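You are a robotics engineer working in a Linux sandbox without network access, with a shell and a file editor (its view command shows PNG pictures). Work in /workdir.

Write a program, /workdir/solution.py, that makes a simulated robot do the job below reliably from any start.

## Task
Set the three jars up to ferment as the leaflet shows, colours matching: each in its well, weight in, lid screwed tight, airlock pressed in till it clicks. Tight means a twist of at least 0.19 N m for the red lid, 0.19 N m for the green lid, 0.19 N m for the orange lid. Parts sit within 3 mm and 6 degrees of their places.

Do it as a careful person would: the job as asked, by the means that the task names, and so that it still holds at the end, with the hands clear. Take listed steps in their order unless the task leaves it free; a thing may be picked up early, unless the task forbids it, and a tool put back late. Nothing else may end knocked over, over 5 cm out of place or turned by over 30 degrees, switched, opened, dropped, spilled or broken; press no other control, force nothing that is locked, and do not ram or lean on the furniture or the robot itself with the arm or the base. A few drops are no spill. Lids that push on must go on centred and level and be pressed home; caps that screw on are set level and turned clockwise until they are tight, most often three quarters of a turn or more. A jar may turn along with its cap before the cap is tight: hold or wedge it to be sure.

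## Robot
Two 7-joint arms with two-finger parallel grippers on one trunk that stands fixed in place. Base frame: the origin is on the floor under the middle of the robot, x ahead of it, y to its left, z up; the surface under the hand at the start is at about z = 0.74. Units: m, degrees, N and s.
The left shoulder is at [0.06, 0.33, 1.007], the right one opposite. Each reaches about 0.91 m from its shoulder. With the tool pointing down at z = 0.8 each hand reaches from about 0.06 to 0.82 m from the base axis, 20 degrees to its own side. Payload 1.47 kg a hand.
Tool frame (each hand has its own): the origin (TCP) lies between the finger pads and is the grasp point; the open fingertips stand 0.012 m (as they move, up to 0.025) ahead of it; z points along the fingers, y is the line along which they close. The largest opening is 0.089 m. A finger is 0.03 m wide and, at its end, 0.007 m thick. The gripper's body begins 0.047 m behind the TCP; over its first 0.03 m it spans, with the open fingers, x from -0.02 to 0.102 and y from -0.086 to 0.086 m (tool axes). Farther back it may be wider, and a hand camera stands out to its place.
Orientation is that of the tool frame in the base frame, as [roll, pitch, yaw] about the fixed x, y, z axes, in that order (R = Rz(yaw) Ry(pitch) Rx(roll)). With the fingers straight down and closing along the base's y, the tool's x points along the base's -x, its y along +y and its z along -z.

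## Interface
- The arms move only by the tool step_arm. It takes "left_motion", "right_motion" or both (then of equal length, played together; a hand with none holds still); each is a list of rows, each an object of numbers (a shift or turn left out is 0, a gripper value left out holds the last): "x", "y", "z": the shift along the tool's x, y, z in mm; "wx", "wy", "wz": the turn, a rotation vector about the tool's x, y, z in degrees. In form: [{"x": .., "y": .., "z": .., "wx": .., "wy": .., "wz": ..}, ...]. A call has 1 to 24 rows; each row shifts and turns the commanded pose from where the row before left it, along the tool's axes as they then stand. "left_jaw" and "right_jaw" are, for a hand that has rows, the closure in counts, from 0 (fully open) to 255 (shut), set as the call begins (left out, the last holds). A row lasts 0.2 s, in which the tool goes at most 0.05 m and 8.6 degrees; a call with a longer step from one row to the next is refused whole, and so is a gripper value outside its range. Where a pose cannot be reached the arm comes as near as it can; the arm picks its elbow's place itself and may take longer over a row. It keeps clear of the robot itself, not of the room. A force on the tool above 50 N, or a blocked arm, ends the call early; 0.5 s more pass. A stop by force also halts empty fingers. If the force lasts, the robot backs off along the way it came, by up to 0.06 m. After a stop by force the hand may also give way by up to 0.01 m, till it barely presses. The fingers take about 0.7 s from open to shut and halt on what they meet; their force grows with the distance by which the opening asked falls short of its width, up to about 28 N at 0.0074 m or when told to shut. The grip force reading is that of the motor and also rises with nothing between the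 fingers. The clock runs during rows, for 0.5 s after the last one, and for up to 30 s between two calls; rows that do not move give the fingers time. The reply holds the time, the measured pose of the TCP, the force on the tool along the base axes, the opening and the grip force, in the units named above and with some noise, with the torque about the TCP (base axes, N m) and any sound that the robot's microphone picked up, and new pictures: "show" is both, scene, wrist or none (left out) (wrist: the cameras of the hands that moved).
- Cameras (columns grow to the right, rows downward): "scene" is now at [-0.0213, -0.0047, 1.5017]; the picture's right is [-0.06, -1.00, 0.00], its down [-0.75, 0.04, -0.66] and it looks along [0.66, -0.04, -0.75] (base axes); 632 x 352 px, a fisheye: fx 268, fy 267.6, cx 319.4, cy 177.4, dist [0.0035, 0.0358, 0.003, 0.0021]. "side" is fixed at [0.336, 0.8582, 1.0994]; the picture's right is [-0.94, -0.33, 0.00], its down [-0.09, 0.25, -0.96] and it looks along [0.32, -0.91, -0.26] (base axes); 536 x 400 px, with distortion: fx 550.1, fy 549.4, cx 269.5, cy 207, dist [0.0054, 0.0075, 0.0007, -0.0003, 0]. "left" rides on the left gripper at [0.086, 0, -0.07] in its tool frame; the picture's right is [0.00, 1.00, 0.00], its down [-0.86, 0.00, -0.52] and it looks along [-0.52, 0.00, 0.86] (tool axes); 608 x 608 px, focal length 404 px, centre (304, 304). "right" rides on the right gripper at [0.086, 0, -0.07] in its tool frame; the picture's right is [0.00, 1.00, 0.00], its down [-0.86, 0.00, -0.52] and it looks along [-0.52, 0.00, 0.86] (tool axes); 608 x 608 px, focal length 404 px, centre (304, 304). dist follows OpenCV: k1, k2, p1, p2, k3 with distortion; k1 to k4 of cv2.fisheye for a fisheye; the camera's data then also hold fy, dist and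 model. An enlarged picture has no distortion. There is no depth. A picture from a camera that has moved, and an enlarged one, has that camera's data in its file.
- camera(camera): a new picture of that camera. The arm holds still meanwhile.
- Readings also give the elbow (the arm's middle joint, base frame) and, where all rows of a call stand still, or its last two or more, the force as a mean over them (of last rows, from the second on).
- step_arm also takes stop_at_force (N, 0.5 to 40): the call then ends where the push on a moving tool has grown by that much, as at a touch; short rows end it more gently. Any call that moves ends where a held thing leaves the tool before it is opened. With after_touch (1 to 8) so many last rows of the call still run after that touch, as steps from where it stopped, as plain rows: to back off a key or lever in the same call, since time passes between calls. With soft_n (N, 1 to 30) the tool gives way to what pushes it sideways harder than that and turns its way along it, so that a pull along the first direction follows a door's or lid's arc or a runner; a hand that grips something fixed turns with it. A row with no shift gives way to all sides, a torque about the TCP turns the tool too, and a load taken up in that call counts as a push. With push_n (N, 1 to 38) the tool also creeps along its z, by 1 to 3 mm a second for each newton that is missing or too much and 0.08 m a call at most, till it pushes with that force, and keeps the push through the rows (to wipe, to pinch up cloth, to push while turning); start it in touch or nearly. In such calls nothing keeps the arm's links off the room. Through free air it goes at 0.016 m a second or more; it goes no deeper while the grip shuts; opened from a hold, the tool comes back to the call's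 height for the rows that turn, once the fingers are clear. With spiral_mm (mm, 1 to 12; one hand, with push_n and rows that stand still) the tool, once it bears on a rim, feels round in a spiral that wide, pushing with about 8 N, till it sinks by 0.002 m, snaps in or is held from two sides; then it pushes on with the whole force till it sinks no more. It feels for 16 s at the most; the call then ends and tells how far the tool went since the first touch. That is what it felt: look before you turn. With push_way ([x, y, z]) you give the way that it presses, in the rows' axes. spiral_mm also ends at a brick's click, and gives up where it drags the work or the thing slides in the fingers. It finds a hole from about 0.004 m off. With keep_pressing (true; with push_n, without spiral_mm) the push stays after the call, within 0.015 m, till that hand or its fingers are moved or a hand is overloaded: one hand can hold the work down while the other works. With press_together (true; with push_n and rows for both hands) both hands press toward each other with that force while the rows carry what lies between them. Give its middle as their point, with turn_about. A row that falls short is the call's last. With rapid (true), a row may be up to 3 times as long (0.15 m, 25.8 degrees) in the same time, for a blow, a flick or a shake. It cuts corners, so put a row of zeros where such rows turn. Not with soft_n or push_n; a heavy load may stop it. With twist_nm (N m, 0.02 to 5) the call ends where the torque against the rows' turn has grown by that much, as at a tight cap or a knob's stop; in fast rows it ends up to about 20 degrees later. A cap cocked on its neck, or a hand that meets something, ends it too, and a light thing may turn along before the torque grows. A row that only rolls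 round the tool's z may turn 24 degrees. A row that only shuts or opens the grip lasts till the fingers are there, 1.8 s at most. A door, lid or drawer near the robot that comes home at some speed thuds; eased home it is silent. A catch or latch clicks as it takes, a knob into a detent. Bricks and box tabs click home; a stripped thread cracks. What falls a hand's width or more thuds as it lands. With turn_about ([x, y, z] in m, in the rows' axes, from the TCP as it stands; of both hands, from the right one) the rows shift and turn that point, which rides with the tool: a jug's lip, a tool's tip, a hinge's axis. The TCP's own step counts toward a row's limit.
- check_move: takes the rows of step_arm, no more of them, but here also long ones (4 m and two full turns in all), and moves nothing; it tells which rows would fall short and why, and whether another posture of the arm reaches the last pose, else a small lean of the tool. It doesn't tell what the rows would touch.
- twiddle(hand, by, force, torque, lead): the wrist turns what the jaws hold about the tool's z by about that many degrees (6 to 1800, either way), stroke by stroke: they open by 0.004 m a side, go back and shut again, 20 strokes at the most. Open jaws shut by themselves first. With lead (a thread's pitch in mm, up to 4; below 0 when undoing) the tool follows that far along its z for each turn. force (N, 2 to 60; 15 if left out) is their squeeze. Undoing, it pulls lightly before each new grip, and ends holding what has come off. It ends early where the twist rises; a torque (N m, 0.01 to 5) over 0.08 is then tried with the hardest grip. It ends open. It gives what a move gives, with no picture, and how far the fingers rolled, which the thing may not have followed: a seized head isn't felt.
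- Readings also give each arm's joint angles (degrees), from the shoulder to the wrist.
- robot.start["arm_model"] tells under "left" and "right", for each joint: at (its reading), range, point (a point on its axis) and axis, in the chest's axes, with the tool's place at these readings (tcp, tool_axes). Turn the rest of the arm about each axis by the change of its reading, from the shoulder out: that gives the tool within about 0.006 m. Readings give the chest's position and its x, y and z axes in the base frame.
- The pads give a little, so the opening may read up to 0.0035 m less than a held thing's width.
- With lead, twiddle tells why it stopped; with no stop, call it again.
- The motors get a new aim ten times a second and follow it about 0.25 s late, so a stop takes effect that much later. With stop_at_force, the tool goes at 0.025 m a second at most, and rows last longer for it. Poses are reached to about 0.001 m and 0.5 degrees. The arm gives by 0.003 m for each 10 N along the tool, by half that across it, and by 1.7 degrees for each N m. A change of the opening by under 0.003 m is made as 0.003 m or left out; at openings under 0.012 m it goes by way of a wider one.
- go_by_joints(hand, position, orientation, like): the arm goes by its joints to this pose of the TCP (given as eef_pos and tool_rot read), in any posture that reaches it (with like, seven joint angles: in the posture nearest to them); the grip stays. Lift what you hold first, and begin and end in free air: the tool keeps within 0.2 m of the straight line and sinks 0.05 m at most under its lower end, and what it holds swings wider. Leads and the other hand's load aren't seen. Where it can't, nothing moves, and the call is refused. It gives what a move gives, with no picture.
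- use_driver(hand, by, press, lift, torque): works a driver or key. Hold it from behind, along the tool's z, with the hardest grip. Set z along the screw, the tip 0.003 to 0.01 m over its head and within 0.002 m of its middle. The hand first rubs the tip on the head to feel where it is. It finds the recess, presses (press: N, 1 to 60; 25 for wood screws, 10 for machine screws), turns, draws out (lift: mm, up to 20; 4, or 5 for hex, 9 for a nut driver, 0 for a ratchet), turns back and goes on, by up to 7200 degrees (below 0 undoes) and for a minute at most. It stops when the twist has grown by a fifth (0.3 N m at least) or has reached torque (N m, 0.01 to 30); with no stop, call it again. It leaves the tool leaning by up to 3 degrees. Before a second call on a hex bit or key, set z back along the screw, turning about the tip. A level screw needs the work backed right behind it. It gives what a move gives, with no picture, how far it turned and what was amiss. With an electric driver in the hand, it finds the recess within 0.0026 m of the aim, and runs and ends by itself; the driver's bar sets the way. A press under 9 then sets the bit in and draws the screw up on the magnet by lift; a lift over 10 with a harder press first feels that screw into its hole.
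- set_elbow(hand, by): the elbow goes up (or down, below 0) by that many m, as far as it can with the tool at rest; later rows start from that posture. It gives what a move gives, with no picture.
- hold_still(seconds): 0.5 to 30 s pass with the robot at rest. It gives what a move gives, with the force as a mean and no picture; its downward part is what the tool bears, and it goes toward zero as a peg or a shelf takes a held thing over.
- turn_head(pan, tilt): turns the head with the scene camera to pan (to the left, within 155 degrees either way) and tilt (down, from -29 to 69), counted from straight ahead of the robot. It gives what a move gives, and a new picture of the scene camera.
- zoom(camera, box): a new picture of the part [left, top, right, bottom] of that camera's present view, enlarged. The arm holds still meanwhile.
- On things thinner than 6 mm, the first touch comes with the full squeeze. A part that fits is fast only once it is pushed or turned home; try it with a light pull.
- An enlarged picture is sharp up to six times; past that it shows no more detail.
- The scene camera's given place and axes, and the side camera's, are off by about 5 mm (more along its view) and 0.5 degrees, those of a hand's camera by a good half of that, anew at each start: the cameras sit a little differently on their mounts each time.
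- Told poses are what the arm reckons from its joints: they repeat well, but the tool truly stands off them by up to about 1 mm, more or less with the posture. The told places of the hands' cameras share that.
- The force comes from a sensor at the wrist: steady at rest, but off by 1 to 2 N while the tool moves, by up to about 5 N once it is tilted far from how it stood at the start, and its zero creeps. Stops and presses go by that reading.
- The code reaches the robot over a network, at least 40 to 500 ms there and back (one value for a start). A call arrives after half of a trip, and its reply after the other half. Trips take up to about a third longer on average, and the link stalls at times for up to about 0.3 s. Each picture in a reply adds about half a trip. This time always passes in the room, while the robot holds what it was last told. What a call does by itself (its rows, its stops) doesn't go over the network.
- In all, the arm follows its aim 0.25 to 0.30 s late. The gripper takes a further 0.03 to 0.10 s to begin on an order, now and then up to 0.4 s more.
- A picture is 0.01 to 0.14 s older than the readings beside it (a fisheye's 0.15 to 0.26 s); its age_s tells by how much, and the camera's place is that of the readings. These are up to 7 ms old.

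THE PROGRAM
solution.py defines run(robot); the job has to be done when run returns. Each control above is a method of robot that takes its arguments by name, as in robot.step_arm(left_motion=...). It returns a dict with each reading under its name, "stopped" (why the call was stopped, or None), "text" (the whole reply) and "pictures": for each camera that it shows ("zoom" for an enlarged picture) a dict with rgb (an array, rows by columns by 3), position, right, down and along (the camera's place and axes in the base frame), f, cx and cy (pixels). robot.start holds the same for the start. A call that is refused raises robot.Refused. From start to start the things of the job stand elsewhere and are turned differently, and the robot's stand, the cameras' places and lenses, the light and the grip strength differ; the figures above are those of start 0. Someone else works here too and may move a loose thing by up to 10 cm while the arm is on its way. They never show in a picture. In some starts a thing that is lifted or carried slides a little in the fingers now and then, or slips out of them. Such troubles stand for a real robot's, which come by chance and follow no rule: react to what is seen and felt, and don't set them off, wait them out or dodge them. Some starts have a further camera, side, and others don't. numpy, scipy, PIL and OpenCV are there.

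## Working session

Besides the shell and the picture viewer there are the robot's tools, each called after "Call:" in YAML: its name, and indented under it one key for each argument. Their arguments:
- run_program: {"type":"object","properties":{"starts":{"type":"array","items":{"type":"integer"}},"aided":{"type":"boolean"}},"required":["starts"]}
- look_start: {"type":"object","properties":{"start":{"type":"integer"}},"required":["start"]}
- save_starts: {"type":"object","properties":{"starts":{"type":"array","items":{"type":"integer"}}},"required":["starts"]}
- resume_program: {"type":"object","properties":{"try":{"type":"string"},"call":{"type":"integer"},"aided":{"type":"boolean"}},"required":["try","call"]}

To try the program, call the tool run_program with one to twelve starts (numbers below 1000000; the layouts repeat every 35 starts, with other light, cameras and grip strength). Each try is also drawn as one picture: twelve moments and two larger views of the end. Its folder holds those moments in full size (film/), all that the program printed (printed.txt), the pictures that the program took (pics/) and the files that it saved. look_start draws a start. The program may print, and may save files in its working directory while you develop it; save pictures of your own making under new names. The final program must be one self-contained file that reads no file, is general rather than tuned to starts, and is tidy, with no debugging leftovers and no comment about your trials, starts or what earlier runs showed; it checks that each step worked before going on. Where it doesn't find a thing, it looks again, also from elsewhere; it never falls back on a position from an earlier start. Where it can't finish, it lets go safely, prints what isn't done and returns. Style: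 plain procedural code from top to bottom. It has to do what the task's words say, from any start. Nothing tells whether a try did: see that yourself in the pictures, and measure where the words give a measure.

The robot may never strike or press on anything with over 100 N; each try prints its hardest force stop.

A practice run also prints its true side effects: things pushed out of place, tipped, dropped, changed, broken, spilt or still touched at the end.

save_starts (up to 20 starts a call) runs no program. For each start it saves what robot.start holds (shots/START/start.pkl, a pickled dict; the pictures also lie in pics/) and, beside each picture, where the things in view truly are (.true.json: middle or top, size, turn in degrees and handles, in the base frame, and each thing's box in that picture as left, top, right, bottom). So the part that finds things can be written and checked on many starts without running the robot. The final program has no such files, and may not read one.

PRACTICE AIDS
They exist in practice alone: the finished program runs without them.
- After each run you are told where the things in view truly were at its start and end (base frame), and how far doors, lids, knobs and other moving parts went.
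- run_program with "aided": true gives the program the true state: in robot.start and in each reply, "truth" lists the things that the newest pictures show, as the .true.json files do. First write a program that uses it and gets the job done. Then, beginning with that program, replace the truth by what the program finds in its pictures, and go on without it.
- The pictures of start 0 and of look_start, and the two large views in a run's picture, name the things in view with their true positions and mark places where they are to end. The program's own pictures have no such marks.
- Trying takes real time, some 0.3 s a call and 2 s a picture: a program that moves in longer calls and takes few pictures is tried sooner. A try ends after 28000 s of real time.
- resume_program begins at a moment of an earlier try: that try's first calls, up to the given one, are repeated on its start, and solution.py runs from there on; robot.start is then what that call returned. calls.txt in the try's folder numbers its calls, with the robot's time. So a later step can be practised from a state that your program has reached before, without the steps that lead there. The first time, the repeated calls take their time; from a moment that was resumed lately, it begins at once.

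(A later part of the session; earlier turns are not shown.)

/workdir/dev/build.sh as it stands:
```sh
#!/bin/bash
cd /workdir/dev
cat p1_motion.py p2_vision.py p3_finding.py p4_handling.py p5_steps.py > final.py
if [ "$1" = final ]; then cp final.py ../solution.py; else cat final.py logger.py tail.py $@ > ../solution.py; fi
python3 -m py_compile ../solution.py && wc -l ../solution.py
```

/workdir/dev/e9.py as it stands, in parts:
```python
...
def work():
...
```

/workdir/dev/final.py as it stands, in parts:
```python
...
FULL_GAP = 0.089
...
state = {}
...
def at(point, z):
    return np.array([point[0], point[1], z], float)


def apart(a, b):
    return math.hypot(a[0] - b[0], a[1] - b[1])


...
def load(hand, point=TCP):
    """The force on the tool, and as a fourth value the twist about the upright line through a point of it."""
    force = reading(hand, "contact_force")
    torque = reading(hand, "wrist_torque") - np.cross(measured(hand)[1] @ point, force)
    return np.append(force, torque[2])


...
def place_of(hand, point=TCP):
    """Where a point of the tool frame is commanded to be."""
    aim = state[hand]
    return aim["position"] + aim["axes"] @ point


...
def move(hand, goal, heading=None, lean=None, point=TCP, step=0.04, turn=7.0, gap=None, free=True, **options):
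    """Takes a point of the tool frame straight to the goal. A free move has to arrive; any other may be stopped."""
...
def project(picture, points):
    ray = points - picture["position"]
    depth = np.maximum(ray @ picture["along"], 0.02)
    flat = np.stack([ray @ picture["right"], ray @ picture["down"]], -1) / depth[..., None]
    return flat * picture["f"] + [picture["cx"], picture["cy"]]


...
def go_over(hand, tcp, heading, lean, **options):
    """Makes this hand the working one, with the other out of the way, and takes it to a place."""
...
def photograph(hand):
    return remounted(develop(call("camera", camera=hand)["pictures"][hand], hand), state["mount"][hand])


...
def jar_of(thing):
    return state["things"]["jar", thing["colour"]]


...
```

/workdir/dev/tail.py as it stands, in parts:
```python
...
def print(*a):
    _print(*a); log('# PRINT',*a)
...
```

```bash
cd /workdir/dev; python3 - <<'EOF'
import pickle
P=pickle.load(open('../runs/049_start56/pics.pkl','rb'))
for t in P[-1]['truth']: print(t)
EOF
cat adopt.py mkres.py e15.py; grep -n "def park" -A22 p3_finding.py; grep -n "def overlook" -A16 p3_finding.py;  grep -n "def photograph" -A10 p*.py; grep -n "def survey" -A25 p3_finding.py
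```

```text
{'name': 'jar board', 'centre': [0.677, -0.04, 0.754], 'size': [0.34, 0.11, 0.028], 'yaw': -92.0, 'tilt': 0, 'foot_top_z': [0.74, 0.768]}
{'name': 'beet jar', 'centre': [0.681, 0.067, 0.802], 'size': [0.063, 0.063, 0.108], 'yaw': -79.0, 'tilt': 0, 'foot_top_z': [0.748, 0.856]}
{'name': 'glass weight', 'centre': [0.681, 0.066, 0.829], 'size': [0.042, 0.042, 0.022], 'yaw': -93.0, 'tilt': 0, 'foot_top_z': [0.818, 0.84]}
{'name': 'bean jar', 'centre': [0.678, -0.039, 0.802], 'size': [0.063, 0.063, 0.108], 'yaw': -122.0, 'tilt': 0, 'foot_top_z': [0.748, 0.856]}
{'name': 'glass weight', 'centre': [0.676, -0.041, 0.829], 'size': [0.042, 0.042, 0.022], 'yaw': -101.0, 'tilt': 0, 'foot_top_z': [0.818, 0.84]}
{'name': 'carrot jar', 'centre': [0.675, -0.144, 0.802], 'size': [0.063, 0.063, 0.108], 'yaw': -104.0, 'tilt': 0, 'foot_top_z': [0.748, 0.856]}
{'name': 'glass weight', 'centre': [0.674, -0.144, 0.829], 'size': [0.042, 0.042, 0.022], 'yaw': -100.0, 'tilt': 0, 'foot_top_z': [0.818, 0.84]}
{'name': 'red lid', 'centre': [0.681, 0.067, 0.854], 'size': [0.06, 0.06, 0.02], 'yaw': -121.0, 'tilt': 0, 'foot_top_z': [0.844, 0.864]}
{'name': 'red airlock', 'centre': [0.681, 0.067, 0.89], 'size': [0.033, 0.033, 0.083], 'yaw': -123.0, 'tilt': 0, 'foot_top_z': [0.848, 0.931]}
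{'name': 'green lid', 'centre': [0.678, -0.039, 0.854], 'size': [0.06, 0.06, 0.02], 'yaw': -116.0, 'tilt': 0, 'foot_top_z': [0.844, 0.864]}
{'name': 'green airlock', 'centre': [0.678, -0.039, 0.89], 'size': [0.033, 0.033, 0.083], 'yaw': -74.0, 'tilt': 0, 'foot_top_z': [0.848, 0.931]}
{'name': 'orange lid', 'centre': [0.675, -0.144, 0.854], 'size': [0.06, 0.06, 0.02], 'yaw': -55.0, 'tilt': 0, 'foot_top_z': [0.844, 0.864]}
{'name': 'orange airlock', 'centre': [0.675, -0.144, 0.89], 'size': [0.033, 0.033, 0.083], 'yaw': -84.0, 'tilt': 0, 'foot_top_z': [0.848, 0.931]}
{'name': 'airlock stand', 'centre': [0.737, -0.34, 0.754], 'size': [0.2, 0.055, 0.028], 'yaw': -99.0, 'tilt': 0, 'foot_top_z': [0.74, 0.768]}
{'name': 'leaflet', 'centre': [0.955, -0.221, 0.873], 'size': [0.42, 0.193, 0.265], 'yaw': -92.0, 'tilt': 0, 'foot_top_z': [0.74, 1.005]}

def adopt(robot,hand):
    state.update(robot=robot, reading=robot.start, hand=hand, held=None, clicks=0, top=RIM + 0.008, table={}, fixtures=[],things={},wells={})
    state["head shift"], state["mount"] = np.zeros(3), {h: np.zeros(6) for h in SIDE}
    for h in SIDE:
        p,a=measured(h); r=reading(h,'tool_rot')
        state[h]=dict(position=p,axes=attitude(r[2],-r[1]),heading=r[2],lean=-r[1])
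# mkres.py RUN PICCALL [stop-after kind] -> res.py : restores the program's knowledge at that picture
import sys,pickle,base64
run,n=sys.argv[1],int(sys.argv[2])
P=pickle.load(open(f'/workdir/runs/{run}/pics.pkl','rb')); p=[q for q in P if q['n']<=n][-1]
S=dict(things=p['things'],wells=p['wells'],mount={q['hand']:q['mount'] for q in P if q['n']<=n},table={q['hand']:q['table'] for q in P})
S['mount']={q['hand']:q['mount'] for q in P}
S['fixtures']=p.get('fixtures') or [(t['foot'][0],t['foot'][1],0.045,0.768) for t in P[9]['things'].values() if t['kind']=='airlock']
if 'top' in p: S['top']=p['top']
open('res.py','w').write(f'''
import base64
def restore(robot,hand):
    adopt(robot,hand); state.update(pickle.loads(base64.b64decode("{base64.b64encode(pickle.dumps(S)).decode()}")))
def go_on(*names):
    for kind,colours,is_done,work,_ in STEPS:
        for c in colours:
            t=state['things'][kind,c]
            if not t['placed'] and (not names or f'{{c}} {{kind}}' in names): complete(t,is_done,work)
''')
def _run(robot):
    restore(robot,'right')
    for t in state['things'].values(): t.update(tried=[],sought=False,fumbles=0,drags=0,shifts=0)
    go_on(*WHAT.split(',')); withdraw()
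30:def parking(hand):
31-    return np.array([0.42, 0.60 * SIDE[hand], 1.0])
32-
33-
34-def fly(hand, tcp, heading, lean, **options):
35-    """Takes an empty hand over everything to a place, drawing it in on the way where its reach requires that."""
36-    aim, height = state[hand], ceiling()
37-    start = np.array([*aim["position"][:2], max(aim["position"][2], height), aim["heading"], aim["lean"]])
38-    end = np.array([*tcp[:2], max(tcp[2], height), heading, lean])
39-    via = (start + end) / 2
40-    if max(stretches(hand, start, end)) > 0.640:
41-        for _ in range(5):
42-            via[:3] -= 0.04 * way(bearing(hand, via))
43-            if max(stretches(hand, start, via, end)) <= 0.640:
44-                break
45-        travel(hand, via[:3], via[3], via[4], height, **options)
46-    travel(hand, tcp, heading, lean, height, **options)
47-
48-
49-def awkward(hand):
50-    """Whether the shoulder, the elbow or the wrist has come to bend the other way, so that the arm reaches less."""
51-    joints = reading(hand, "joint angles")
52-    return abs(joints[0]) > 90 or joints[3] < 20 or abs(joints[4]) > 135 or joints[5] < -25
--
66:def park(hand):
67-    """Takes the hand out of the way, and the arm back into its plain posture."""
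68-    place = parking(hand)
69-    if np.linalg.norm(place_of(hand) - place) > 0.02:
70-        try:
71-            fly(hand, place, bearing(hand, place), 0.0, step=0.045)
72-        except Trouble:
73-            unlock(hand)
74-            fly(hand, place, bearing(hand, place), 0.0, step=0.045)
75-    if awkward(hand):
76-        swing_to(hand, place, bearing(hand, place), 0.0)
77-
78-
79-def unfold():
80-    """Takes both arms from where they start into their plain posture, out of the head camera's way."""
81-    for hand in ("right", "left"):
82-        swing_to(hand, parking(hand), bearing(hand, parking(hand)), 0.0)
83-
84-
85-def go_over(hand, tcp, heading, lean, **options):
86-    """Makes this hand the working one, with the other out of the way, and takes it to a place."""
87-    park(OTHER[hand])
88-    state["hand"] = hand
105:def overlook(hand, place):
106-    """A picture from straight above a place."""
107-    camera, heading = at(place, ceiling() + 0.088), bearing(hand, place)
108-    lean = max(12.0, least_lean(hand, camera - attitude(heading, 12.0) @ CAMERA))
109-    go_over(hand, camera - attitude(heading, lean) @ CAMERA, heading, lean)
110-    return photograph(hand)
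111-
112-
113-def outlooks():
114-    """Sets of pictures that cover the table, each from other places: from the head, then from the hands."""
115-    for pan in (0, 30, -30):
116-        for hand in SIDE:
117-            park(hand)
118-        call("turn_head", pan=pan, tilt=48)
119-        tiles = [develop(call("zoom", camera="scene", box=box)["pictures"]["zoom"], "scene") for box in HEAD_TILES]
120-        yield [dict(tile, position=tile["position"] + state["head shift"]) for tile in tiles]
121-    for hand, x in itertools.product(SIDE, (0.78, 0.5)):
p3_finding.py:94:def photograph(hand):
p3_finding.py-95-    return remounted(develop(call("camera", camera=hand)["pictures"][hand], hand), state["mount"][hand])
p3_finding.py-96-
p3_finding.py-97-
p3_finding.py-98-def look_at(hand, place, aside=0.0):
p3_finding.py-99-    """A picture of a place and of a good 0.1 m around it."""
p3_finding.py-100-    tcp = within_span(hand, place, ceiling(), 0.78) + aside * way(bearing(hand, place) + 90)
p3_finding.py-101-    go_over(hand, tcp, bearing(hand, tcp), max(15.0, least_lean(hand, tcp)), gap=FULL_GAP)
p3_finding.py-102-    return photograph(hand)
p3_finding.py-103-
p3_finding.py-104-
150:def survey():
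151-    """Finds the wells, then the parts, the plainest kinds first so that they are not taken for others."""
152-    wells = state["wells"].values()
153-    for number, pictures in enumerate(outlooks()):
154-        if number == 0:
155-            state["fixtures"] = [disc for picture in pictures for disc in leaflet_discs(picture)]
156-        for thing in [*wells, *state["things"].values()]:
157-            if thing["lost"]:
158-                notice(pictures, thing, FAINT if thing["kind"] == "well" else PLAIN)
159-        if not any(thing["lost"] for thing in [*wells, *state["things"].values()]):
160-            break
161-    if any(well["lost"] for well in wells):
162-        raise Trouble("the wells are nowhere to be seen")
163-    # The weights are all alike: each is given to the jar on its side.
164-    weights = [state["things"]["weight", colour] for colour in COLOURS]
165-    weights.sort(key=lambda weight: apart(weight["foot"], SHOULDER["right"]))
166-    for weight, colour in zip(weights, COLOURS[::-1]):
167-        state["things"]["weight", colour] = dict(weight, colour=colour)
168-
169-
170-def calibrate(hand):
171-    """Works out from several views of the wells' rings where they are and how the hand's camera sits on its mount."""
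172-    wells = [state["wells"][colour] for colour in COLOURS]
173-    centre = at(wells[1]["foot"], 0.97) + [-0.075, 0.03 * SIDE[hand], 0.0]
174-    seen = []
175-    for aside, turn, lean in ((0.12, 0, 15), (0, -120, 0), (0, 0, 6), (0, 120, 0)):
```

```bash
cd /workdir; cp solution.py dev/final_051.py; mkdir -p dev/bak051; cp dev/p?_*.py dev/bak051/; cat > solution.py <<'EOF'
def run(robot):
    for cam in ("scene","right"):
        r=robot.camera(camera=cam)
        print(cam,[(t['name'][:6],t['centre'][:2],t['yaw']) for t in r['truth'] if t['centre'][1]<-0.1 and ('jar' in t['name'] or 'weight' in t['name'])])
EOF
```

```text
(no output)
```

Call:
resume_program:
  try: "051_start2105"
  call: 319
  aided: true

```text
start 2105: the program ran to its end; ended at 690 s after 2 calls; force stops 0; side effects: pj lid2 is still touched; picture: runs/052_start2105/film.png
truly, at the start (base frame, m): jar board middle [0.685, -0.05, 0.754], turned -90.0 degrees; beet jar middle [0.866, 0.218, 0.794], turned -49.0 degrees; glass weight middle [0.617, 0.293, 0.751], turned -126.0 degrees; bean jar middle [0.714, 0.328, 0.794], turned -86.0 degrees; glass weight middle [0.487, 0.106, 0.751], turned -115.0 degrees; carrot jar middle [0.676, 0.186, 0.794], turned -93.0 degrees; glass weight middle [0.562, 0.088, 0.751], turned -120.0 degrees; red lid middle [0.593, -0.463, 0.75], turned -108.0 degrees; red airlock middle [0.756, -0.336, 0.793], turned -90.0 degrees; green lid middle [0.539, -0.335, 0.75], turned -77.0 degrees; green airlock middle [0.757, -0.406, 0.793], turned -90.0 degrees; orange lid middle [0.667, -0.298, 0.75], turned -102.0 degrees; orange airlock middle [0.756, -0.266, 0.793], turned -90.0 degrees; airlock stand middle [0.756, -0.336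, 0.754], turned -90.0 degrees
truly, at the end (base frame, m): jar board middle [0.686, -0.049, 0.754], turned -90.0 degrees; beet jar middle [0.685, 0.057, 0.802], turned -68.0 degrees; glass weight middle [0.685, 0.056, 0.829], turned -160.0 degrees; bean jar middle [0.686, -0.048, 0.802], turned -120.0 degrees; glass weight middle [0.685, -0.153, 0.829], turned -145.0 degrees; carrot jar middle [0.685, -0.154, 0.802], turned -116.0 degrees; glass weight middle [0.685, -0.048, 0.829], turned -129.0 degrees; red lid middle [0.685, 0.057, 0.854], turned -114.0 degrees; red airlock middle [0.756, -0.336, 0.793], turned -90.0 degrees; green lid middle [0.686, -0.048, 0.854], turned -96.0 degrees; green airlock middle [0.757, -0.406, 0.793], turned -90.0 degrees; orange lid middle [0.684, -0.154, 0.891], turned 109.0 degrees; orange airlock middle [0.756, -0.266, 0.793], turned -90.0 degrees; airlock stand middle [0.756, -0.336, 0.754], turned -90.0 degrees; leaflet middle [0.941, -0.202, 0.873], turned -101.0 degrees
scene [('glass ', [0.685, -0.153], -145.0), ('carrot', [0.685, -0.154], -116.0)]
right [('glass ', [0.685, -0.153], -145.0), ('carrot', [0.685, -0.154], -116.0)]
```

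Call:
resume_program:
  try: "051_start2105"
  call: 367
  aided: true

```text
start 2105: the program ran to its end; ended at 790 s after 2 calls; force stops 0; side effects: none; picture: runs/053_start2105/film.png
truly, at the start (base frame, m): jar board middle [0.685, -0.05, 0.754], turned -90.0 degrees; beet jar middle [0.866, 0.218, 0.794], turned -49.0 degrees; glass weight middle [0.617, 0.293, 0.751], turned -126.0 degrees; bean jar middle [0.714, 0.328, 0.794], turned -86.0 degrees; glass weight middle [0.487, 0.106, 0.751], turned -115.0 degrees; carrot jar middle [0.676, 0.186, 0.794], turned -93.0 degrees; glass weight middle [0.562, 0.088, 0.751], turned -120.0 degrees; red lid middle [0.593, -0.463, 0.75], turned -108.0 degrees; red airlock middle [0.756, -0.336, 0.793], turned -90.0 degrees; green lid middle [0.539, -0.335, 0.75], turned -77.0 degrees; green airlock middle [0.757, -0.406, 0.793], turned -90.0 degrees; orange lid middle [0.667, -0.298, 0.75], turned -102.0 degrees; orange airlock middle [0.756, -0.266, 0.793], turned -90.0 degrees; airlock stand middle [0.756, -0.336, 0.754], turned -90.0 degrees
truly, at the end (base frame, m): jar board middle [0.686, -0.049, 0.754], turned -90.0 degrees; beet jar middle [0.686, 0.057, 0.802], turned -68.0 degrees; glass weight middle [0.685, 0.057, 0.829], turned -160.0 degrees; bean jar middle [0.686, -0.048, 0.802], turned -120.0 degrees; glass weight middle [0.682, -0.154, 0.829], turned -150.0 degrees; carrot jar middle [0.685, -0.153, 0.802], turned -122.0 degrees; glass weight middle [0.686, -0.048, 0.829], turned -129.0 degrees; red lid middle [0.686, 0.057, 0.854], turned -114.0 degrees; red airlock middle [0.756, -0.336, 0.793], turned -90.0 degrees; green lid middle [0.686, -0.048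, 0.854], turned -96.0 degrees; green airlock middle [0.757, -0.406, 0.793], turned -90.0 degrees; orange lid middle [0.685, -0.153, 0.854], turned 16.0 degrees; orange airlock middle [0.756, -0.266, 0.793], turned -90.0 degrees; airlock stand middle [0.756, -0.336, 0.754], turned -90.0 degrees; leaflet middle [0.941, -0.202, 0.873], turned -101.0 degrees
scene [('glass ', [0.682, -0.154], -150.0), ('carrot', [0.685, -0.153], -122.0)]
right [('glass ', [0.682, -0.154], -150.0), ('carrot', [0.685, -0.153], -122.0)]
```

Call:
resume_program:
  try: "051_start2105"
  call: 527
  aided: true

```text
start 2105: the program ran to its end; ended at 1064 s after 2 calls; force stops 0; side effects: none; picture: runs/054_start2105/film.png
truly, at the start (base frame, m): jar board middle [0.685, -0.05, 0.754], turned -90.0 degrees; beet jar middle [0.866, 0.218, 0.794], turned -49.0 degrees; glass weight middle [0.617, 0.293, 0.751], turned -126.0 degrees; bean jar middle [0.714, 0.328, 0.794], turned -86.0 degrees; glass weight middle [0.487, 0.106, 0.751], turned -115.0 degrees; carrot jar middle [0.676, 0.186, 0.794], turned -93.0 degrees; glass weight middle [0.562, 0.088, 0.751], turned -120.0 degrees; red lid middle [0.593, -0.463, 0.75], turned -108.0 degrees; red airlock middle [0.756, -0.336, 0.793], turned -90.0 degrees; green lid middle [0.539, -0.335, 0.75], turned -77.0 degrees; green airlock middle [0.757, -0.406, 0.793], turned -90.0 degrees; orange lid middle [0.667, -0.298, 0.75], turned -102.0 degrees; orange airlock middle [0.756, -0.266, 0.793], turned -90.0 degrees; airlock stand middle [0.756, -0.336, 0.754], turned -90.0 degrees
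truly, at the end (base frame, m): jar board middle [0.686, -0.049, 0.754], turned -90.0 degrees; beet jar middle [0.686, 0.058, 0.802], turned -68.0 degrees; glass weight middle [0.686, 0.057, 0.829], turned -160.0 degrees; bean jar middle [0.686, -0.047, 0.802], turned -120.0 degrees; glass weight middle [0.682, -0.153, 0.829], turned -150.0 degrees; carrot jar middle [0.685, -0.153, 0.802], turned -122.0 degrees; glass weight middle [0.685, -0.047, 0.829], turned -129.0 degrees; red lid middle [0.686, 0.058, 0.854], turned -114.0 degrees; red airlock middle [0.686, 0.058, 0.89], turned 1.0 degrees; green lid middle [0.686, -0.047, 0.854], turned -96.0 degrees; green airlock middle [0.686, -0.047, 0.89], turned -66.0 degrees; orange lid middle [0.685, -0.153, 0.854], turned 16.0 degrees; orange airlock middle [0.685, -0.153, 0.891], turned -59.0 degrees; airlock stand middle [0.756, -0.336, 0.754], turned -90.0 degrees; leaflet middle [0.941, -0.202, 0.873], turned -101.0 degrees
scene [('glass ', [0.682, -0.153], -150.0), ('carrot', [0.685, -0.153], -122.0)]
right [('glass ', [0.682, -0.153], -150.0), ('carrot', [0.685, -0.153], -122.0)]
```

Call:
resume_program:
  try: "051_start2105"
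  call: 330
  aided: true

```text
start 2105: the program ran to its end; ended at 714 s after 2 calls; force stops 0; side effects: none; picture: runs/055_start2105/film.png
truly, at the start (base frame, m): jar board middle [0.685, -0.05, 0.754], turned -90.0 degrees; beet jar middle [0.866, 0.218, 0.794], turned -49.0 degrees; glass weight middle [0.617, 0.293, 0.751], turned -126.0 degrees; bean jar middle [0.714, 0.328, 0.794], turned -86.0 degrees; glass weight middle [0.487, 0.106, 0.751], turned -115.0 degrees; carrot jar middle [0.676, 0.186, 0.794], turned -93.0 degrees; glass weight middle [0.562, 0.088, 0.751], turned -120.0 degrees; red lid middle [0.593, -0.463, 0.75], turned -108.0 degrees; red airlock middle [0.756, -0.336, 0.793], turned -90.0 degrees; green lid middle [0.539, -0.335, 0.75], turned -77.0 degrees; green airlock middle [0.757, -0.406, 0.793], turned -90.0 degrees; orange lid middle [0.667, -0.298, 0.75], turned -102.0 degrees; orange airlock middle [0.756, -0.266, 0.793], turned -90.0 degrees; airlock stand middle [0.756, -0.336, 0.754], turned -90.0 degrees
truly, at the end (base frame, m): jar board middle [0.686, -0.049, 0.754], turned -90.0 degrees; beet jar middle [0.685, 0.057, 0.802], turned -68.0 degrees; glass weight middle [0.685, 0.056, 0.829], turned -160.0 degrees; bean jar middle [0.686, -0.048, 0.802], turned -120.0 degrees; glass weight middle [0.686, -0.153, 0.829], turned -147.0 degrees; carrot jar middle [0.686, -0.153, 0.802], turned -119.0 degrees; glass weight middle [0.685, -0.048, 0.829], turned -129.0 degrees; red lid middle [0.685, 0.057, 0.854], turned -114.0 degrees; red airlock middle [0.756, -0.336, 0.793], turned -90.0 degrees; green lid middle [0.686, -0.048, 0.854], turned -96.0 degrees; green airlock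 middle [0.757, -0.406, 0.793], turned -90.0 degrees; orange lid middle [0.686, -0.153, 0.858], turned 20.0 degrees; orange airlock middle [0.756, -0.266, 0.793], turned -90.0 degrees; airlock stand middle [0.756, -0.336, 0.754], turned -90.0 degrees; leaflet middle [0.941, -0.202, 0.873], turned -101.0 degrees
scene [('glass ', [0.686, -0.153], -147.0), ('carrot', [0.686, -0.153], -119.0)]
right [('glass ', [0.686, -0.153], -147.0), ('carrot', [0.686, -0.153], -119.0)]
```

Call:
resume_program:
  try: "051_start2105"
  call: 348
  aided: true

```text
start 2105: the program ran to its end; ended at 757 s after 2 calls; force stops 0; side effects: none; picture: runs/056_start2105/film.png
truly, at the start (base frame, m): jar board middle [0.685, -0.05, 0.754], turned -90.0 degrees; beet jar middle [0.866, 0.218, 0.794], turned -49.0 degrees; glass weight middle [0.617, 0.293, 0.751], turned -126.0 degrees; bean jar middle [0.714, 0.328, 0.794], turned -86.0 degrees; glass weight middle [0.487, 0.106, 0.751], turned -115.0 degrees; carrot jar middle [0.676, 0.186, 0.794], turned -93.0 degrees; glass weight middle [0.562, 0.088, 0.751], turned -120.0 degrees; red lid middle [0.593, -0.463, 0.75], turned -108.0 degrees; red airlock middle [0.756, -0.336, 0.793], turned -90.0 degrees; green lid middle [0.539, -0.335, 0.75], turned -77.0 degrees; green airlock middle [0.757, -0.406, 0.793], turned -90.0 degrees; orange lid middle [0.667, -0.298, 0.75], turned -102.0 degrees; orange airlock middle [0.756, -0.266, 0.793], turned -90.0 degrees; airlock stand middle [0.756, -0.336, 0.754], turned -90.0 degrees
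truly, at the end (base frame, m): jar board middle [0.686, -0.049, 0.754], turned -90.0 degrees; beet jar middle [0.686, 0.057, 0.802], turned -68.0 degrees; glass weight middle [0.685, 0.057, 0.829], turned -160.0 degrees; bean jar middle [0.686, -0.048, 0.802], turned -120.0 degrees; glass weight middle [0.685, -0.154, 0.829], turned -147.0 degrees; carrot jar middle [0.686, -0.155, 0.802], turned -119.0 degrees; glass weight middle [0.685, -0.048, 0.829], turned -129.0 degrees; red lid middle [0.686, 0.057, 0.854], turned -114.0 degrees; red airlock middle [0.756, -0.336, 0.793], turned -90.0 degrees; green lid middle [0.686, -0.048, 0.854], turned -96.0 degrees; green airlock middle [0.757, -0.406, 0.793], turned -90.0 degrees; orange lid middle [0.686, -0.155, 0.855], turned 110.0 degrees; orange airlock middle [0.756, -0.266, 0.793], turned -90.0 degrees; airlock stand middle [0.756, -0.336, 0.754], turned -90.0 degrees; leaflet middle [0.941, -0.202, 0.873], turned -101.0 degrees
scene [('glass ', [0.685, -0.154], -147.0), ('carrot', [0.686, -0.155], -119.0)]
right [('glass ', [0.685, -0.154], -147.0), ('carrot', [0.686, -0.155], -119.0)]
```

Call:
resume_program:
  try: "051_start2105"
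  call: 355
  aided: true

```text
start 2105: the program ran to its end; ended at 772 s after 2 calls; force stops 0; side effects: none; picture: runs/057_start2105/film.png
truly, at the start (base frame, m): jar board middle [0.685, -0.05, 0.754], turned -90.0 degrees; beet jar middle [0.866, 0.218, 0.794], turned -49.0 degrees; glass weight middle [0.617, 0.293, 0.751], turned -126.0 degrees; bean jar middle [0.714, 0.328, 0.794], turned -86.0 degrees; glass weight middle [0.487, 0.106, 0.751], turned -115.0 degrees; carrot jar middle [0.676, 0.186, 0.794], turned -93.0 degrees; glass weight middle [0.562, 0.088, 0.751], turned -120.0 degrees; red lid middle [0.593, -0.463, 0.75], turned -108.0 degrees; red airlock middle [0.756, -0.336, 0.793], turned -90.0 degrees; green lid middle [0.539, -0.335, 0.75], turned -77.0 degrees; green airlock middle [0.757, -0.406, 0.793], turned -90.0 degrees; orange lid middle [0.667, -0.298, 0.75], turned -102.0 degrees; orange airlock middle [0.756, -0.266, 0.793], turned -90.0 degrees; airlock stand middle [0.756, -0.336, 0.754], turned -90.0 degrees
truly, at the end (base frame, m): jar board middle [0.686, -0.049, 0.754], turned -90.0 degrees; beet jar middle [0.686, 0.057, 0.802], turned -68.0 degrees; glass weight middle [0.685, 0.057, 0.829], turned -160.0 degrees; bean jar middle [0.686, -0.048, 0.802], turned -120.0 degrees; glass weight middle [0.683, -0.155, 0.829], turned -146.0 degrees; carrot jar middle [0.685, -0.154, 0.802], turned -118.0 degrees; glass weight middle [0.686, -0.048, 0.829], turned -129.0 degrees; red lid middle [0.686, 0.057, 0.854], turned -114.0 degrees; red airlock middle [0.756, -0.336, 0.793], turned -90.0 degrees; green lid middle [0.686, -0.048, 0.854], turned -96.0 degrees; green airlock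 middle [0.757, -0.406, 0.793], turned -90.0 degrees; orange lid middle [0.685, -0.154, 0.854], turned 33.0 degrees; orange airlock middle [0.756, -0.266, 0.793], turned -90.0 degrees; airlock stand middle [0.756, -0.336, 0.754], turned -90.0 degrees; leaflet middle [0.941, -0.202, 0.873], turned -101.0 degrees
scene [('glass ', [0.683, -0.155], -146.0), ('carrot', [0.685, -0.154], -118.0)]
right [('glass ', [0.683, -0.155], -146.0), ('carrot', [0.685, -0.154], -118.0)]
```

```bash
cd /workdir/dev; grep -n -B22 -A6 "# tighten" ../runs/049_start56/log.txt | sed -n 1,62p | cut -c1-190
```

```text
371-258 hold_still
372-259 449.9 r 0.6795 0.0671 0.8656 | 179.8 -11.9 77.6 F 0.2 -0.3 0.0 T 0.05 -0.01 -0.03 g 0.0601 q 16 60 30 49 -19 66 -40
373-260 451.1 r 0.6797 0.067 0.8654 | 180.0 -12.0 77.5 F -0.8 -0.8 4.9 T -0.05 0.09 -0.02 g 0.0601 q 16 60 30 49 -19 66 -40
374-261 455.5 r 0.6807 0.0661 0.8645 | 180.0 -12.2 -12.2 F -2.3 -2.2 6.6 T -0.02 0.05 0.03 g 0.0601 q 32 57 6 49 -15 65 52
375-262 457.3 r 0.6806 0.0661 0.8646 | 180.0 -12.2 -12.2 F -0.2 -0.5 0.0 T 0.07 -0.03 -0.01 g 0.0739 q 32 57 6 49 -15 65 52
376-263 460.3 r 0.6806 0.0671 0.8654 | 179.7 -11.9 77.7 F -0.3 -0.1 -0.2 T 0.02 -0.04 -0.02 g 0.0739 q 17 60 28 48 -17 66 -40
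377-264 hold_still
378-265 463.2 r 0.6798 0.0672 0.8652 | 179.8 -11.9 77.6 F -1.0 -0.6 -0.3 T 0.05 -0.08 -0.03 g 0.0601 q 17 60 28 49 -17 66 -40
379-266 464.4 r 0.6798 0.0672 0.8652 | 179.7 -11.9 77.6 F -2.6 -1.6 4.6 T -0.01 0.0 -0.02 g 0.0601 q 17 60 28 49 -17 66 -40
380-267 468.1 r 0.6811 0.0659 0.8641 | 179.7 -12.2 3.8 F -0.2 -0.1 0.2 T 0.01 -0.12 -0.05 g 0.0601 q 30 54 8 55 -14 60 36 stopped in row 12 (right hand): the torque grew by the amount asked;
381-268 469.1 r 0.6811 0.066 0.8641 | 179.7 -12.2 3.8 F -1.6 -1.2 3.7 T -0.03 -0.03 -0.03 g 0.0601 q 30 54 8 55 -14 60 36
382-269 470.9 r 0.6811 0.0659 0.8641 | 179.7 -12.2 3.8 F -0.5 -0.5 -0.1 T 0.08 -0.08 -0.01 g 0.0739 q 30 54 8 55 -14 60 36
383-270 472.9 r 0.6797 0.067 0.8654 | 179.9 -12.1 57.7 F -0.4 0.1 -0.3 T 0.03 -0.08 -0.02 g 0.0739 q 19 55 22 56 -15 59 -20
384-271 hold_still
385-272 475.7 r 0.6803 0.0663 0.8656 | 179.9 -12.1 57.5 F -0.4 -0.2 0.0 T 0.01 -0.12 -0.03 g 0.0601 q 19 55 22 56 -15 59 -20
386-273 477.1 r 0.6804 0.0664 0.8656 | 179.8 -12.4 57.5 F -4.0 -3.2 10.9 T -0.08 0.07 -0.02 g 0.0601 q 19 55 22 57 -15 59 -19
387-274 478.1 r 0.6803 0.067 0.8656 | 179.9 -12.5 54.3 F -5.4 -3.5 14.4 T 0.0 0.08 0.08 g 0.0601 q 19 54 21 57 -15 58 -16
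388-275 479.1 r 0.6798 0.0667 0.8654 | 179.7 -13.2 51.1 F -1.7 -1.6 16.6 T 0.0 0.03 0.15 g 0.0604 q 19 53 21 60 -15 56 -13
389-276 480.1 r 0.68 0.0666 0.8653 | 179.8 -13.3 47.5 F -3.4 -2.7 18.8 T -0.07 0.03 0.18 g 0.0604 q 20 53 20 61 -15 55 -9
390-277 481.1 r 0.6799 0.0666 0.8649 | 179.8 -13.6 44.1 F -0.3 -0.2 18.2 T -0.04 -0.03 0.25 g 0.0604 q 20 52 19 62 -15 54 -5
391-278 482.1 r 0.68 0.0666 0.8647 | 179.8 -13.6 40.4 F -0.1 -0.7 17.9 T -0.01 -0.05 0.26 g 0.0604 q 21 52 17 62 -15 54 -1
392-279 483.9 r 0.6807 0.0668 0.8652 | 180.0 -12.5 40.3 F -1.7 -1.3 4.3 T 0.0 -0.06 0.02 g 0.0604 q 22 53 17 59 -14 56 -1
393:# tighten True [0.11, 0.18, 0.21, 0.28, 0.29] F [ 0.  -0.4 18. ]
394-280 485.7 r 0.6806 0.0667 0.8652 | 179.9 -12.6 40.3 F 0.0 -0.1 0.1 T 0.02 0.0 -0.02 g 0.0805 q 22 53 17 60 -14 56 -1
395-281 487.0 r 0.6802 0.0672 0.9091 | -179.7 -12.2 40.3 F -0.2 -0.5 -0.3 T 0.08 -0.05 -0.03 g 0.0799 q 22 51 18 54 -13 63 -2
396-282 488.0 r 0.621 0.0275 0.9117 | -179.7 -12.1 32.4 F -0.6 -0.2 -0.3 T 0.03 -0.09 -0.03 g 0.0805 q 18 33 17 85 -12 50 7
397-  PIC 283 right
398-# LOOK lid_is_tight True red lid [0.6797 0.0663 0.8427] tilt 0.3 sc 0.85 sup 1.00 err [-0.2  0.3 -1.3] true tilt 0 z 0.844
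399-284 489.5 r 0.6132 -0.0704 0.9077 | -179.9 -12.1 25.3 F -0.1 -0.7 -0.2 T 0.09 -0.05 -0.02 g 0.0805 q 10 22 16 102 -8 44 5
--
456-330 571.0 r 0.6779 -0.036 0.8651 | 179.9 -0.1 70.0 F -0.1 -0.8 0.5 T 0.13 -0.07 -0.01 g 0.0604 q 17 51 15 58 -12 71 -39
457-331 572.2 r 0.6784 -0.0359 0.8649 | -179.9 0.0 70.0 F -2.8 -2.4 6.1 T 0.04 0.07 0.0 g 0.0604 q 17 51 15 58 -12 71 -39
458-332 575.4 r 0.6813 -0.041 0.8638 | -179.9 0.0 -19.4 F -4.6 -1.4 7.4 T -0.07 0.02 0.04 g 0.0604 q 25 50 0 58 0 70 44
459-333 577.2 r 0.6811 -0.0409 0.8638 | -179.9 -0.1 -19.4 F -0.8 -0.4 0.5 T 0.05 -0.12 -0.01 g 0.0733 q 25 50 0 58 0 70 44
460-334 580.1 r 0.678 -0.0346 0.8647 | 179.9 -0.2 70.3 F -0.7 -0.3 0.2 T 0.02 -0.1 -0.02 g 0.0736 q 17 51 14 58 -12 70 -39
461-335 hold_still
462-336 582.9 r 0.6776 -0.0343 0.8646 | 179.9 -0.2 70.3 F -1.2 -0.5 0.2 T 0.04 -0.11 -0.01 g 0.0604 q 17 51 14 59 -12 70 -39
463-337 584.1 r 0.6776 -0.0344 0.8646 | 179.9 -0.3 70.3 F -2.5 -0.1 5.3 T 0.0 -0.03 -0.02 g 0.0604 q 17 51 14 59 -12 70 -39
464-338 588.9 r 0.6827 -0.0408 0.8637 | 179.6 0.0 -7.5 F -2.7 -0.6 1.4 T -0.04 -0.09 -0.01 g 0.0604 q 24 51 1 57 -1 71 33 stopped in row 12 (right hand): the torque grew by the amount asked;
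465-339 589.9 r 0.6826 -0.0413 0.8638 | 179.9 0.0 -7.5 F -2.2 -0.1 4.1 T -0.15 -0.06 -0.03 g 0.0604 q 24 51 1 57 -1 71 32
466-340 591.7 r 0.6825 -0.0412 0.8638 | 179.8 -0.1 -7.5 F -1.0 -0.4 0.3 T 0.04 -0.14 -0.01 g 0.0736 q 24 51 1 57 -1 71 33
467-341 593.9 r 0.6807 -0.0372 0.8652 | 180.0 -0.2 50.1 F -0.8 -0.2 0.2 T 0.01 -0.12 0.0 g 0.0736 q 19 51 11 58 -9 71 -20
468-342 hold_still
469-343 597.4 r 0.6798 -0.0363 0.865 | 179.9 -0.1 50.0 F -2.0 0.0 2.4 T 0.03 -0.12 -0.01 g 0.0601 q 19 51 11 58 -9 71 -20
470-344 598.8 r 0.6799 -0.0362 0.865 | 179.9 -0.2 50.0 F -5.8 -1.2 13.5 T -0.13 0.15 -0.04 g 0.0601 q 19 51 11 58 -9 71 -20
471-345 599.7 r 0.6801 -0.0362 0.8649 | 179.9 -0.6 46.8 F -6.0 -2.2 17.8 T -0.11 0.2 0.12 g 0.0601 q 19 50 10 59 -8 70 -17
472-346 600.7 r 0.6803 -0.0363 0.8648 | 179.8 -0.8 43.6 F -3.9 -1.2 18.4 T -0.02 0.12 0.19 g 0.0601 q 19 50 10 59 -8 69 -14
473-347 601.7 r 0.6803 -0.0365 0.8648 | 179.8 -0.9 39.9 F -1.7 -0.6 18.9 T 0.04 0.18 0.24 g 0.0601 q 20 50 9 59 -7 69 -11
474-348 602.7 r 0.6804 -0.0369 0.8648 | 179.8 -1.0 36.6 F 0.8 -0.2 18.9 T 0.02 0.2 0.18 g 0.0601 q 20 50 8 60 -7 68 -8
475-349 603.7 r 0.6808 -0.0371 0.8647 | 179.8 -1.0 33.4 F -2.6 -1.0 20.3 T 0.04 0.18 0.27 g 0.0601 q 20 50 8 60 -6 69 -5
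476-350 604.7 r 0.6809 -0.0374 0.8647 | 179.9 -1.1 29.9 F -0.7 -0.4 19.8 T 0.01 0.01 0.31 g 0.0601 q 21 50 7 60 -6 68 -1
477-351 606.3 r 0.6822 -0.0371 0.8647 | -180.0 -0.4 29.3 F -2.9 -0.2 7.2 T 0.12 -0.13 0.0 g 0.0601 q 21 51 7 57 -6 70 -1
478:# tighten True [0.13, 0.2, 0.24, 0.17, 0.27, 0.31] F [ 0.  -0.1 19.6]
479-352 608.3 r 0.682 -0.0372 0.8648 | -179.9 -0.5 29.3 F -0.9 -0.5 0.2 T 0.06 -0.14 -0.01 g 0.0799 q 21 51 7 58 -6 70 -1
480-353 609.7 r 0.6812 -0.0385 0.9095 | -179.9 -0.4 29.8 F -0.8 -0.3 0.5 T 0.03 -0.13 0.0 g 0.0799 q 21 49 7 53 -5 77 -2
481-354 610.7 r 0.6136 -0.0701 0.9103 | -179.8 -12.1 25.3 F -0.5 -0.4 -0.5 T 0.05 -0.07 -0.02 g 0.0799 q 17 21 8 101 -4 44 2
482-  PIC 355 right
483-# LOOK lid_is_tight True green lid [ 0.6768 -0.0398  0.844 ] tilt 0.2 sc 0.86 sup 1.00 err [-0.1  0.2  0. ] true tilt 0 z 0.844
484-356 612.1 r 0.6055 -0.1655 0.9088 | -179.8 -12.2 16.6 F -0.6 -0.1 0.2 T 0.01 -0.08 -0.03 g 0.0799 q 12 14 5 112 -1 40 1
--
533-395 hold_still
534-396 691.4 r 0.6733 -0.1445 0.866 | -179.9 -15.2 61.9 F -0.6 -0.1 0.0 T 0.01 -0.11 -0.06 g 0.0601 q -5 33 23 94 -2 44 -47
```

```bash
cd /workdir/dev; cat > e18.py <<'EOF'

import sys
OBS=dict(on=False,jar=None); SHOTS=[]
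_park=park
def park(hand):
    if hand=='left' and OBS['on']: return
    _park(hand)
def observe():
    _park('right')
    go_over('left',np.array([0.47,0.22,0.95]),-42,0,gap=FULL_GAP)
    move('left',np.array([0.47,0.22,0.90]),-42,75)
    move('left',np.array([0.47,0.22,0.83]),-42,85)
    OBS['on']=True; OBS['P']=photograph('left')
def shoot(tag):
    P=OBS['P']; c=at(OBS['jar']['foot'],0.815); u,v=project(P,c); h=0.046*P['f']/((c-P['position'])@P['along'])*1.15
    r=state['robot'].zoom(camera='left',box=[int(u-h),int(v-h*0.7),int(u+h),int(v+h*0.7)]); z=r['pictures']['zoom']
    rd={k[6:]:v for k,v in state['reading'].items() if k.startswith('right_')}
    SHOTS.append(dict(n=state['robot'].n,tag=tag,colour=OBS['jar']['colour'],foot=OBS['jar']['foot'].copy(),cam={k:z[k] for k in z if k!='rgb'},png=cv2.imencode('.png',z['rgb'][...,::-1])[1],truth=r.get('truth'),reading=rd,stopped=state['reading'].get('stopped')))
_call=call
def call(name,**given):
    r=_call(name,**given)
    if OBS['jar'] is not None and name=='step_arm' and 'right_motion' in given and apart(place_of('right'),OBS['jar']['foot'])<0.05:
        f=sys._getframe(1); tag=[]
        while f and f.f_code.co_name not in ('complete','w'):
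            if f.f_code.co_name!='g': tag.append(f'{f.f_code.co_name}:{f.f_lineno}' if f.f_code.co_name not in ('move','set_gap','lower','lift') else f.f_code.co_name)
            f=f.f_back
        shoot(' '.join(tag[::-1]))
    return r
def _watched(work):
    def w(t):
        if not OBS['on']: observe()
        OBS['jar']=dict(jar_of(t)); shoot('begin')
        try: work(t)
        finally:
            OBS['jar']=None; pickle.dump(SHOTS,open('shots.pkl','wb'))
    return w
STEPS=tuple((k,c,a,_watched(b) if k in ('lid','airlock') else b,e) for k,c,a,b,e in STEPS)
EOF
./build.sh e18.py
```

```text
1661 ../solution.py
```

Call:
run_program:
  starts: [2105,225]
  aided: true

```text
start 2105: the program ran to its end; ended at 1431 s after 911 calls; force stops 0; side effects: none; picture: runs/058_start2105/film.png
truly, at the start (base frame, m): jar board middle [0.685, -0.05, 0.754], turned -90.0 degrees; beet jar middle [0.866, 0.218, 0.794], turned -49.0 degrees; glass weight middle [0.617, 0.293, 0.751], turned -126.0 degrees; bean jar middle [0.714, 0.328, 0.794], turned -86.0 degrees; glass weight middle [0.487, 0.106, 0.751], turned -115.0 degrees; carrot jar middle [0.676, 0.186, 0.794], turned -93.0 degrees; glass weight middle [0.562, 0.088, 0.751], turned -120.0 degrees; red lid middle [0.593, -0.463, 0.75], turned -108.0 degrees; red airlock middle [0.756, -0.336, 0.793], turned -90.0 degrees; green lid middle [0.539, -0.335, 0.75], turned -77.0 degrees; green airlock middle [0.757, -0.406, 0.793], turned -90.0 degrees; orange lid middle [0.667, -0.298, 0.75], turned -102.0 degrees; orange airlock middle [0.756, -0.266, 0.793], turned -90.0 degrees; airlock stand middle [0.756, -0.336, 0.754], turned -90.0 degrees
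truly, at the end (base frame, m): jar board middle [0.687, -0.048, 0.754], turned -90.0 degrees; beet jar middle [0.687, 0.058, 0.802], turned -62.0 degrees; glass weight middle [0.688, 0.056, 0.829], turned -154.0 degrees; bean jar middle [0.687, -0.047, 0.802], turned -113.0 degrees; glass weight middle [0.689, -0.152, 0.829], turned -150.0 degrees; carrot jar middle [0.687, -0.152, 0.802], turned -123.0 degrees; glass weight middle [0.687, -0.046, 0.829], turned -124.0 degrees; red lid middle [0.687, 0.058, 0.854], turned -102.0 degrees; red airlock middle [0.687, 0.058, 0.89], turned 0.0 degrees; green lid middle [0.687, -0.047, 0.854], turned -91.0 degrees; green airlock middle [0.687, -0.047, 0.89], turned -65.0 degrees; orange lid middle [0.687, -0.152, 0.854], turned 20.0 degrees; orange airlock middle [0.687, -0.152, 0.89], turned -61.0 degrees
All three jars are set up.
calls 911 t 1430.5 real 1824 cpu 63

start 225: the program ran to its end; ended at 1003 s after 721 calls; force stops 0; side effects: none; picture: runs/058_start225/film.png
truly, at the start (base frame, m): jar board middle [0.721, -0.048, 0.754], turned -90.0 degrees; beet jar middle [0.846, 0.23, 0.794], turned -86.0 degrees; glass weight middle [0.503, 0.299, 0.751], turned -84.0 degrees; bean jar middle [0.695, 0.322, 0.794], turned -63.0 degrees; glass weight middle [0.481, 0.183, 0.751], turned -116.0 degrees; carrot jar middle [0.724, 0.187, 0.794], turned -117.0 degrees; glass weight middle [0.613, 0.057, 0.751], turned -108.0 degrees; red lid middle [0.457, -0.339, 0.75], turned -63.0 degrees; red airlock middle [0.741, -0.402, 0.793], turned -99.0 degrees; green lid middle [0.64, -0.374, 0.75], turned -62.0 degrees; green airlock middle [0.73, -0.471, 0.793], turned -99.0 degrees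; orange lid middle [0.557, -0.268, 0.75], turned -99.0 degrees; orange airlock middle [0.752, -0.333, 0.793], turned -99.0 degrees
truly, at the end (base frame, m): jar board middle [0.722, -0.047, 0.754], turned -90.0 degrees; beet jar middle [0.721, 0.059, 0.802], turned -109.0 degrees; glass weight middle [0.719, 0.06, 0.829], turned -104.0 degrees; bean jar middle [0.722, -0.046, 0.802], turned -98.0 degrees; glass weight middle [0.724, -0.152, 0.829], turned -152.0 degrees; carrot jar middle [0.723, -0.152, 0.802], turned -158.0 degrees; glass weight middle [0.722, -0.046, 0.829], turned 103.0 degrees; red lid middle [0.721, 0.059, 0.854], turned -73.0 degrees; red airlock middle [0.721, 0.059, 0.89], turned -128.0 degrees; green lid middle [0.722, -0.046, 0.854], turned 63.0 degrees; green airlock middle [0.722, -0.046, 0.89], turned -60.0 degrees; orange lid middle [0.723, -0.152, 0.854], turned -128.0 degrees; orange airlock middle [0.723, -0.152, 0.89], turned -84.0 degrees
All three jars are set up.
calls 721 t 1003.3 real 1256 cpu 57
```

```bash
cd /workdir/dev; ./build.sh final; cmp ../solution.py final_051.py && echo same; python3 - <<'EOF'
import pickle,cv2,numpy as np
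rows=[]
for run in ('058_start2105','058_start225'):
    S=pickle.load(open(f'../runs/{run}/shots.pkl','rb')); print(run,len(S))
    row=[]
    for c in ('red','green','orange'):
        s=[x for x in S if x['colour']==c][12]
        im=cv2.imdecode(s['png'],1); print(im.shape,s['tag'],s['cam']['f'])
        row.append(cv2.resize(im,(480,336)))
    rows.append(np.hstack(row))
cv2.imwrite('m.png',np.vstack(rows))
EOF
```

```text
1535 ../solution.py
same
058_start2105 265
(608, 608, 3) screw_lid_on:1414 screw_on:1390 move 1888.6
(608, 608, 3) screw_lid_on:1414 screw_on:1390 move 2211.9
(608, 608, 3) screw_lid_on:1414 screw_on:1391 move 2531.1
058_start225 191
(608, 608, 3) screw_lid_on:1414 screw_on:1391 move 1996.1
(608, 608, 3) screw_lid_on:1414 screw_on:1391 move 2316.2
(608, 608, 3) screw_lid_on:1414 screw_on:1391 move 2668.7
```

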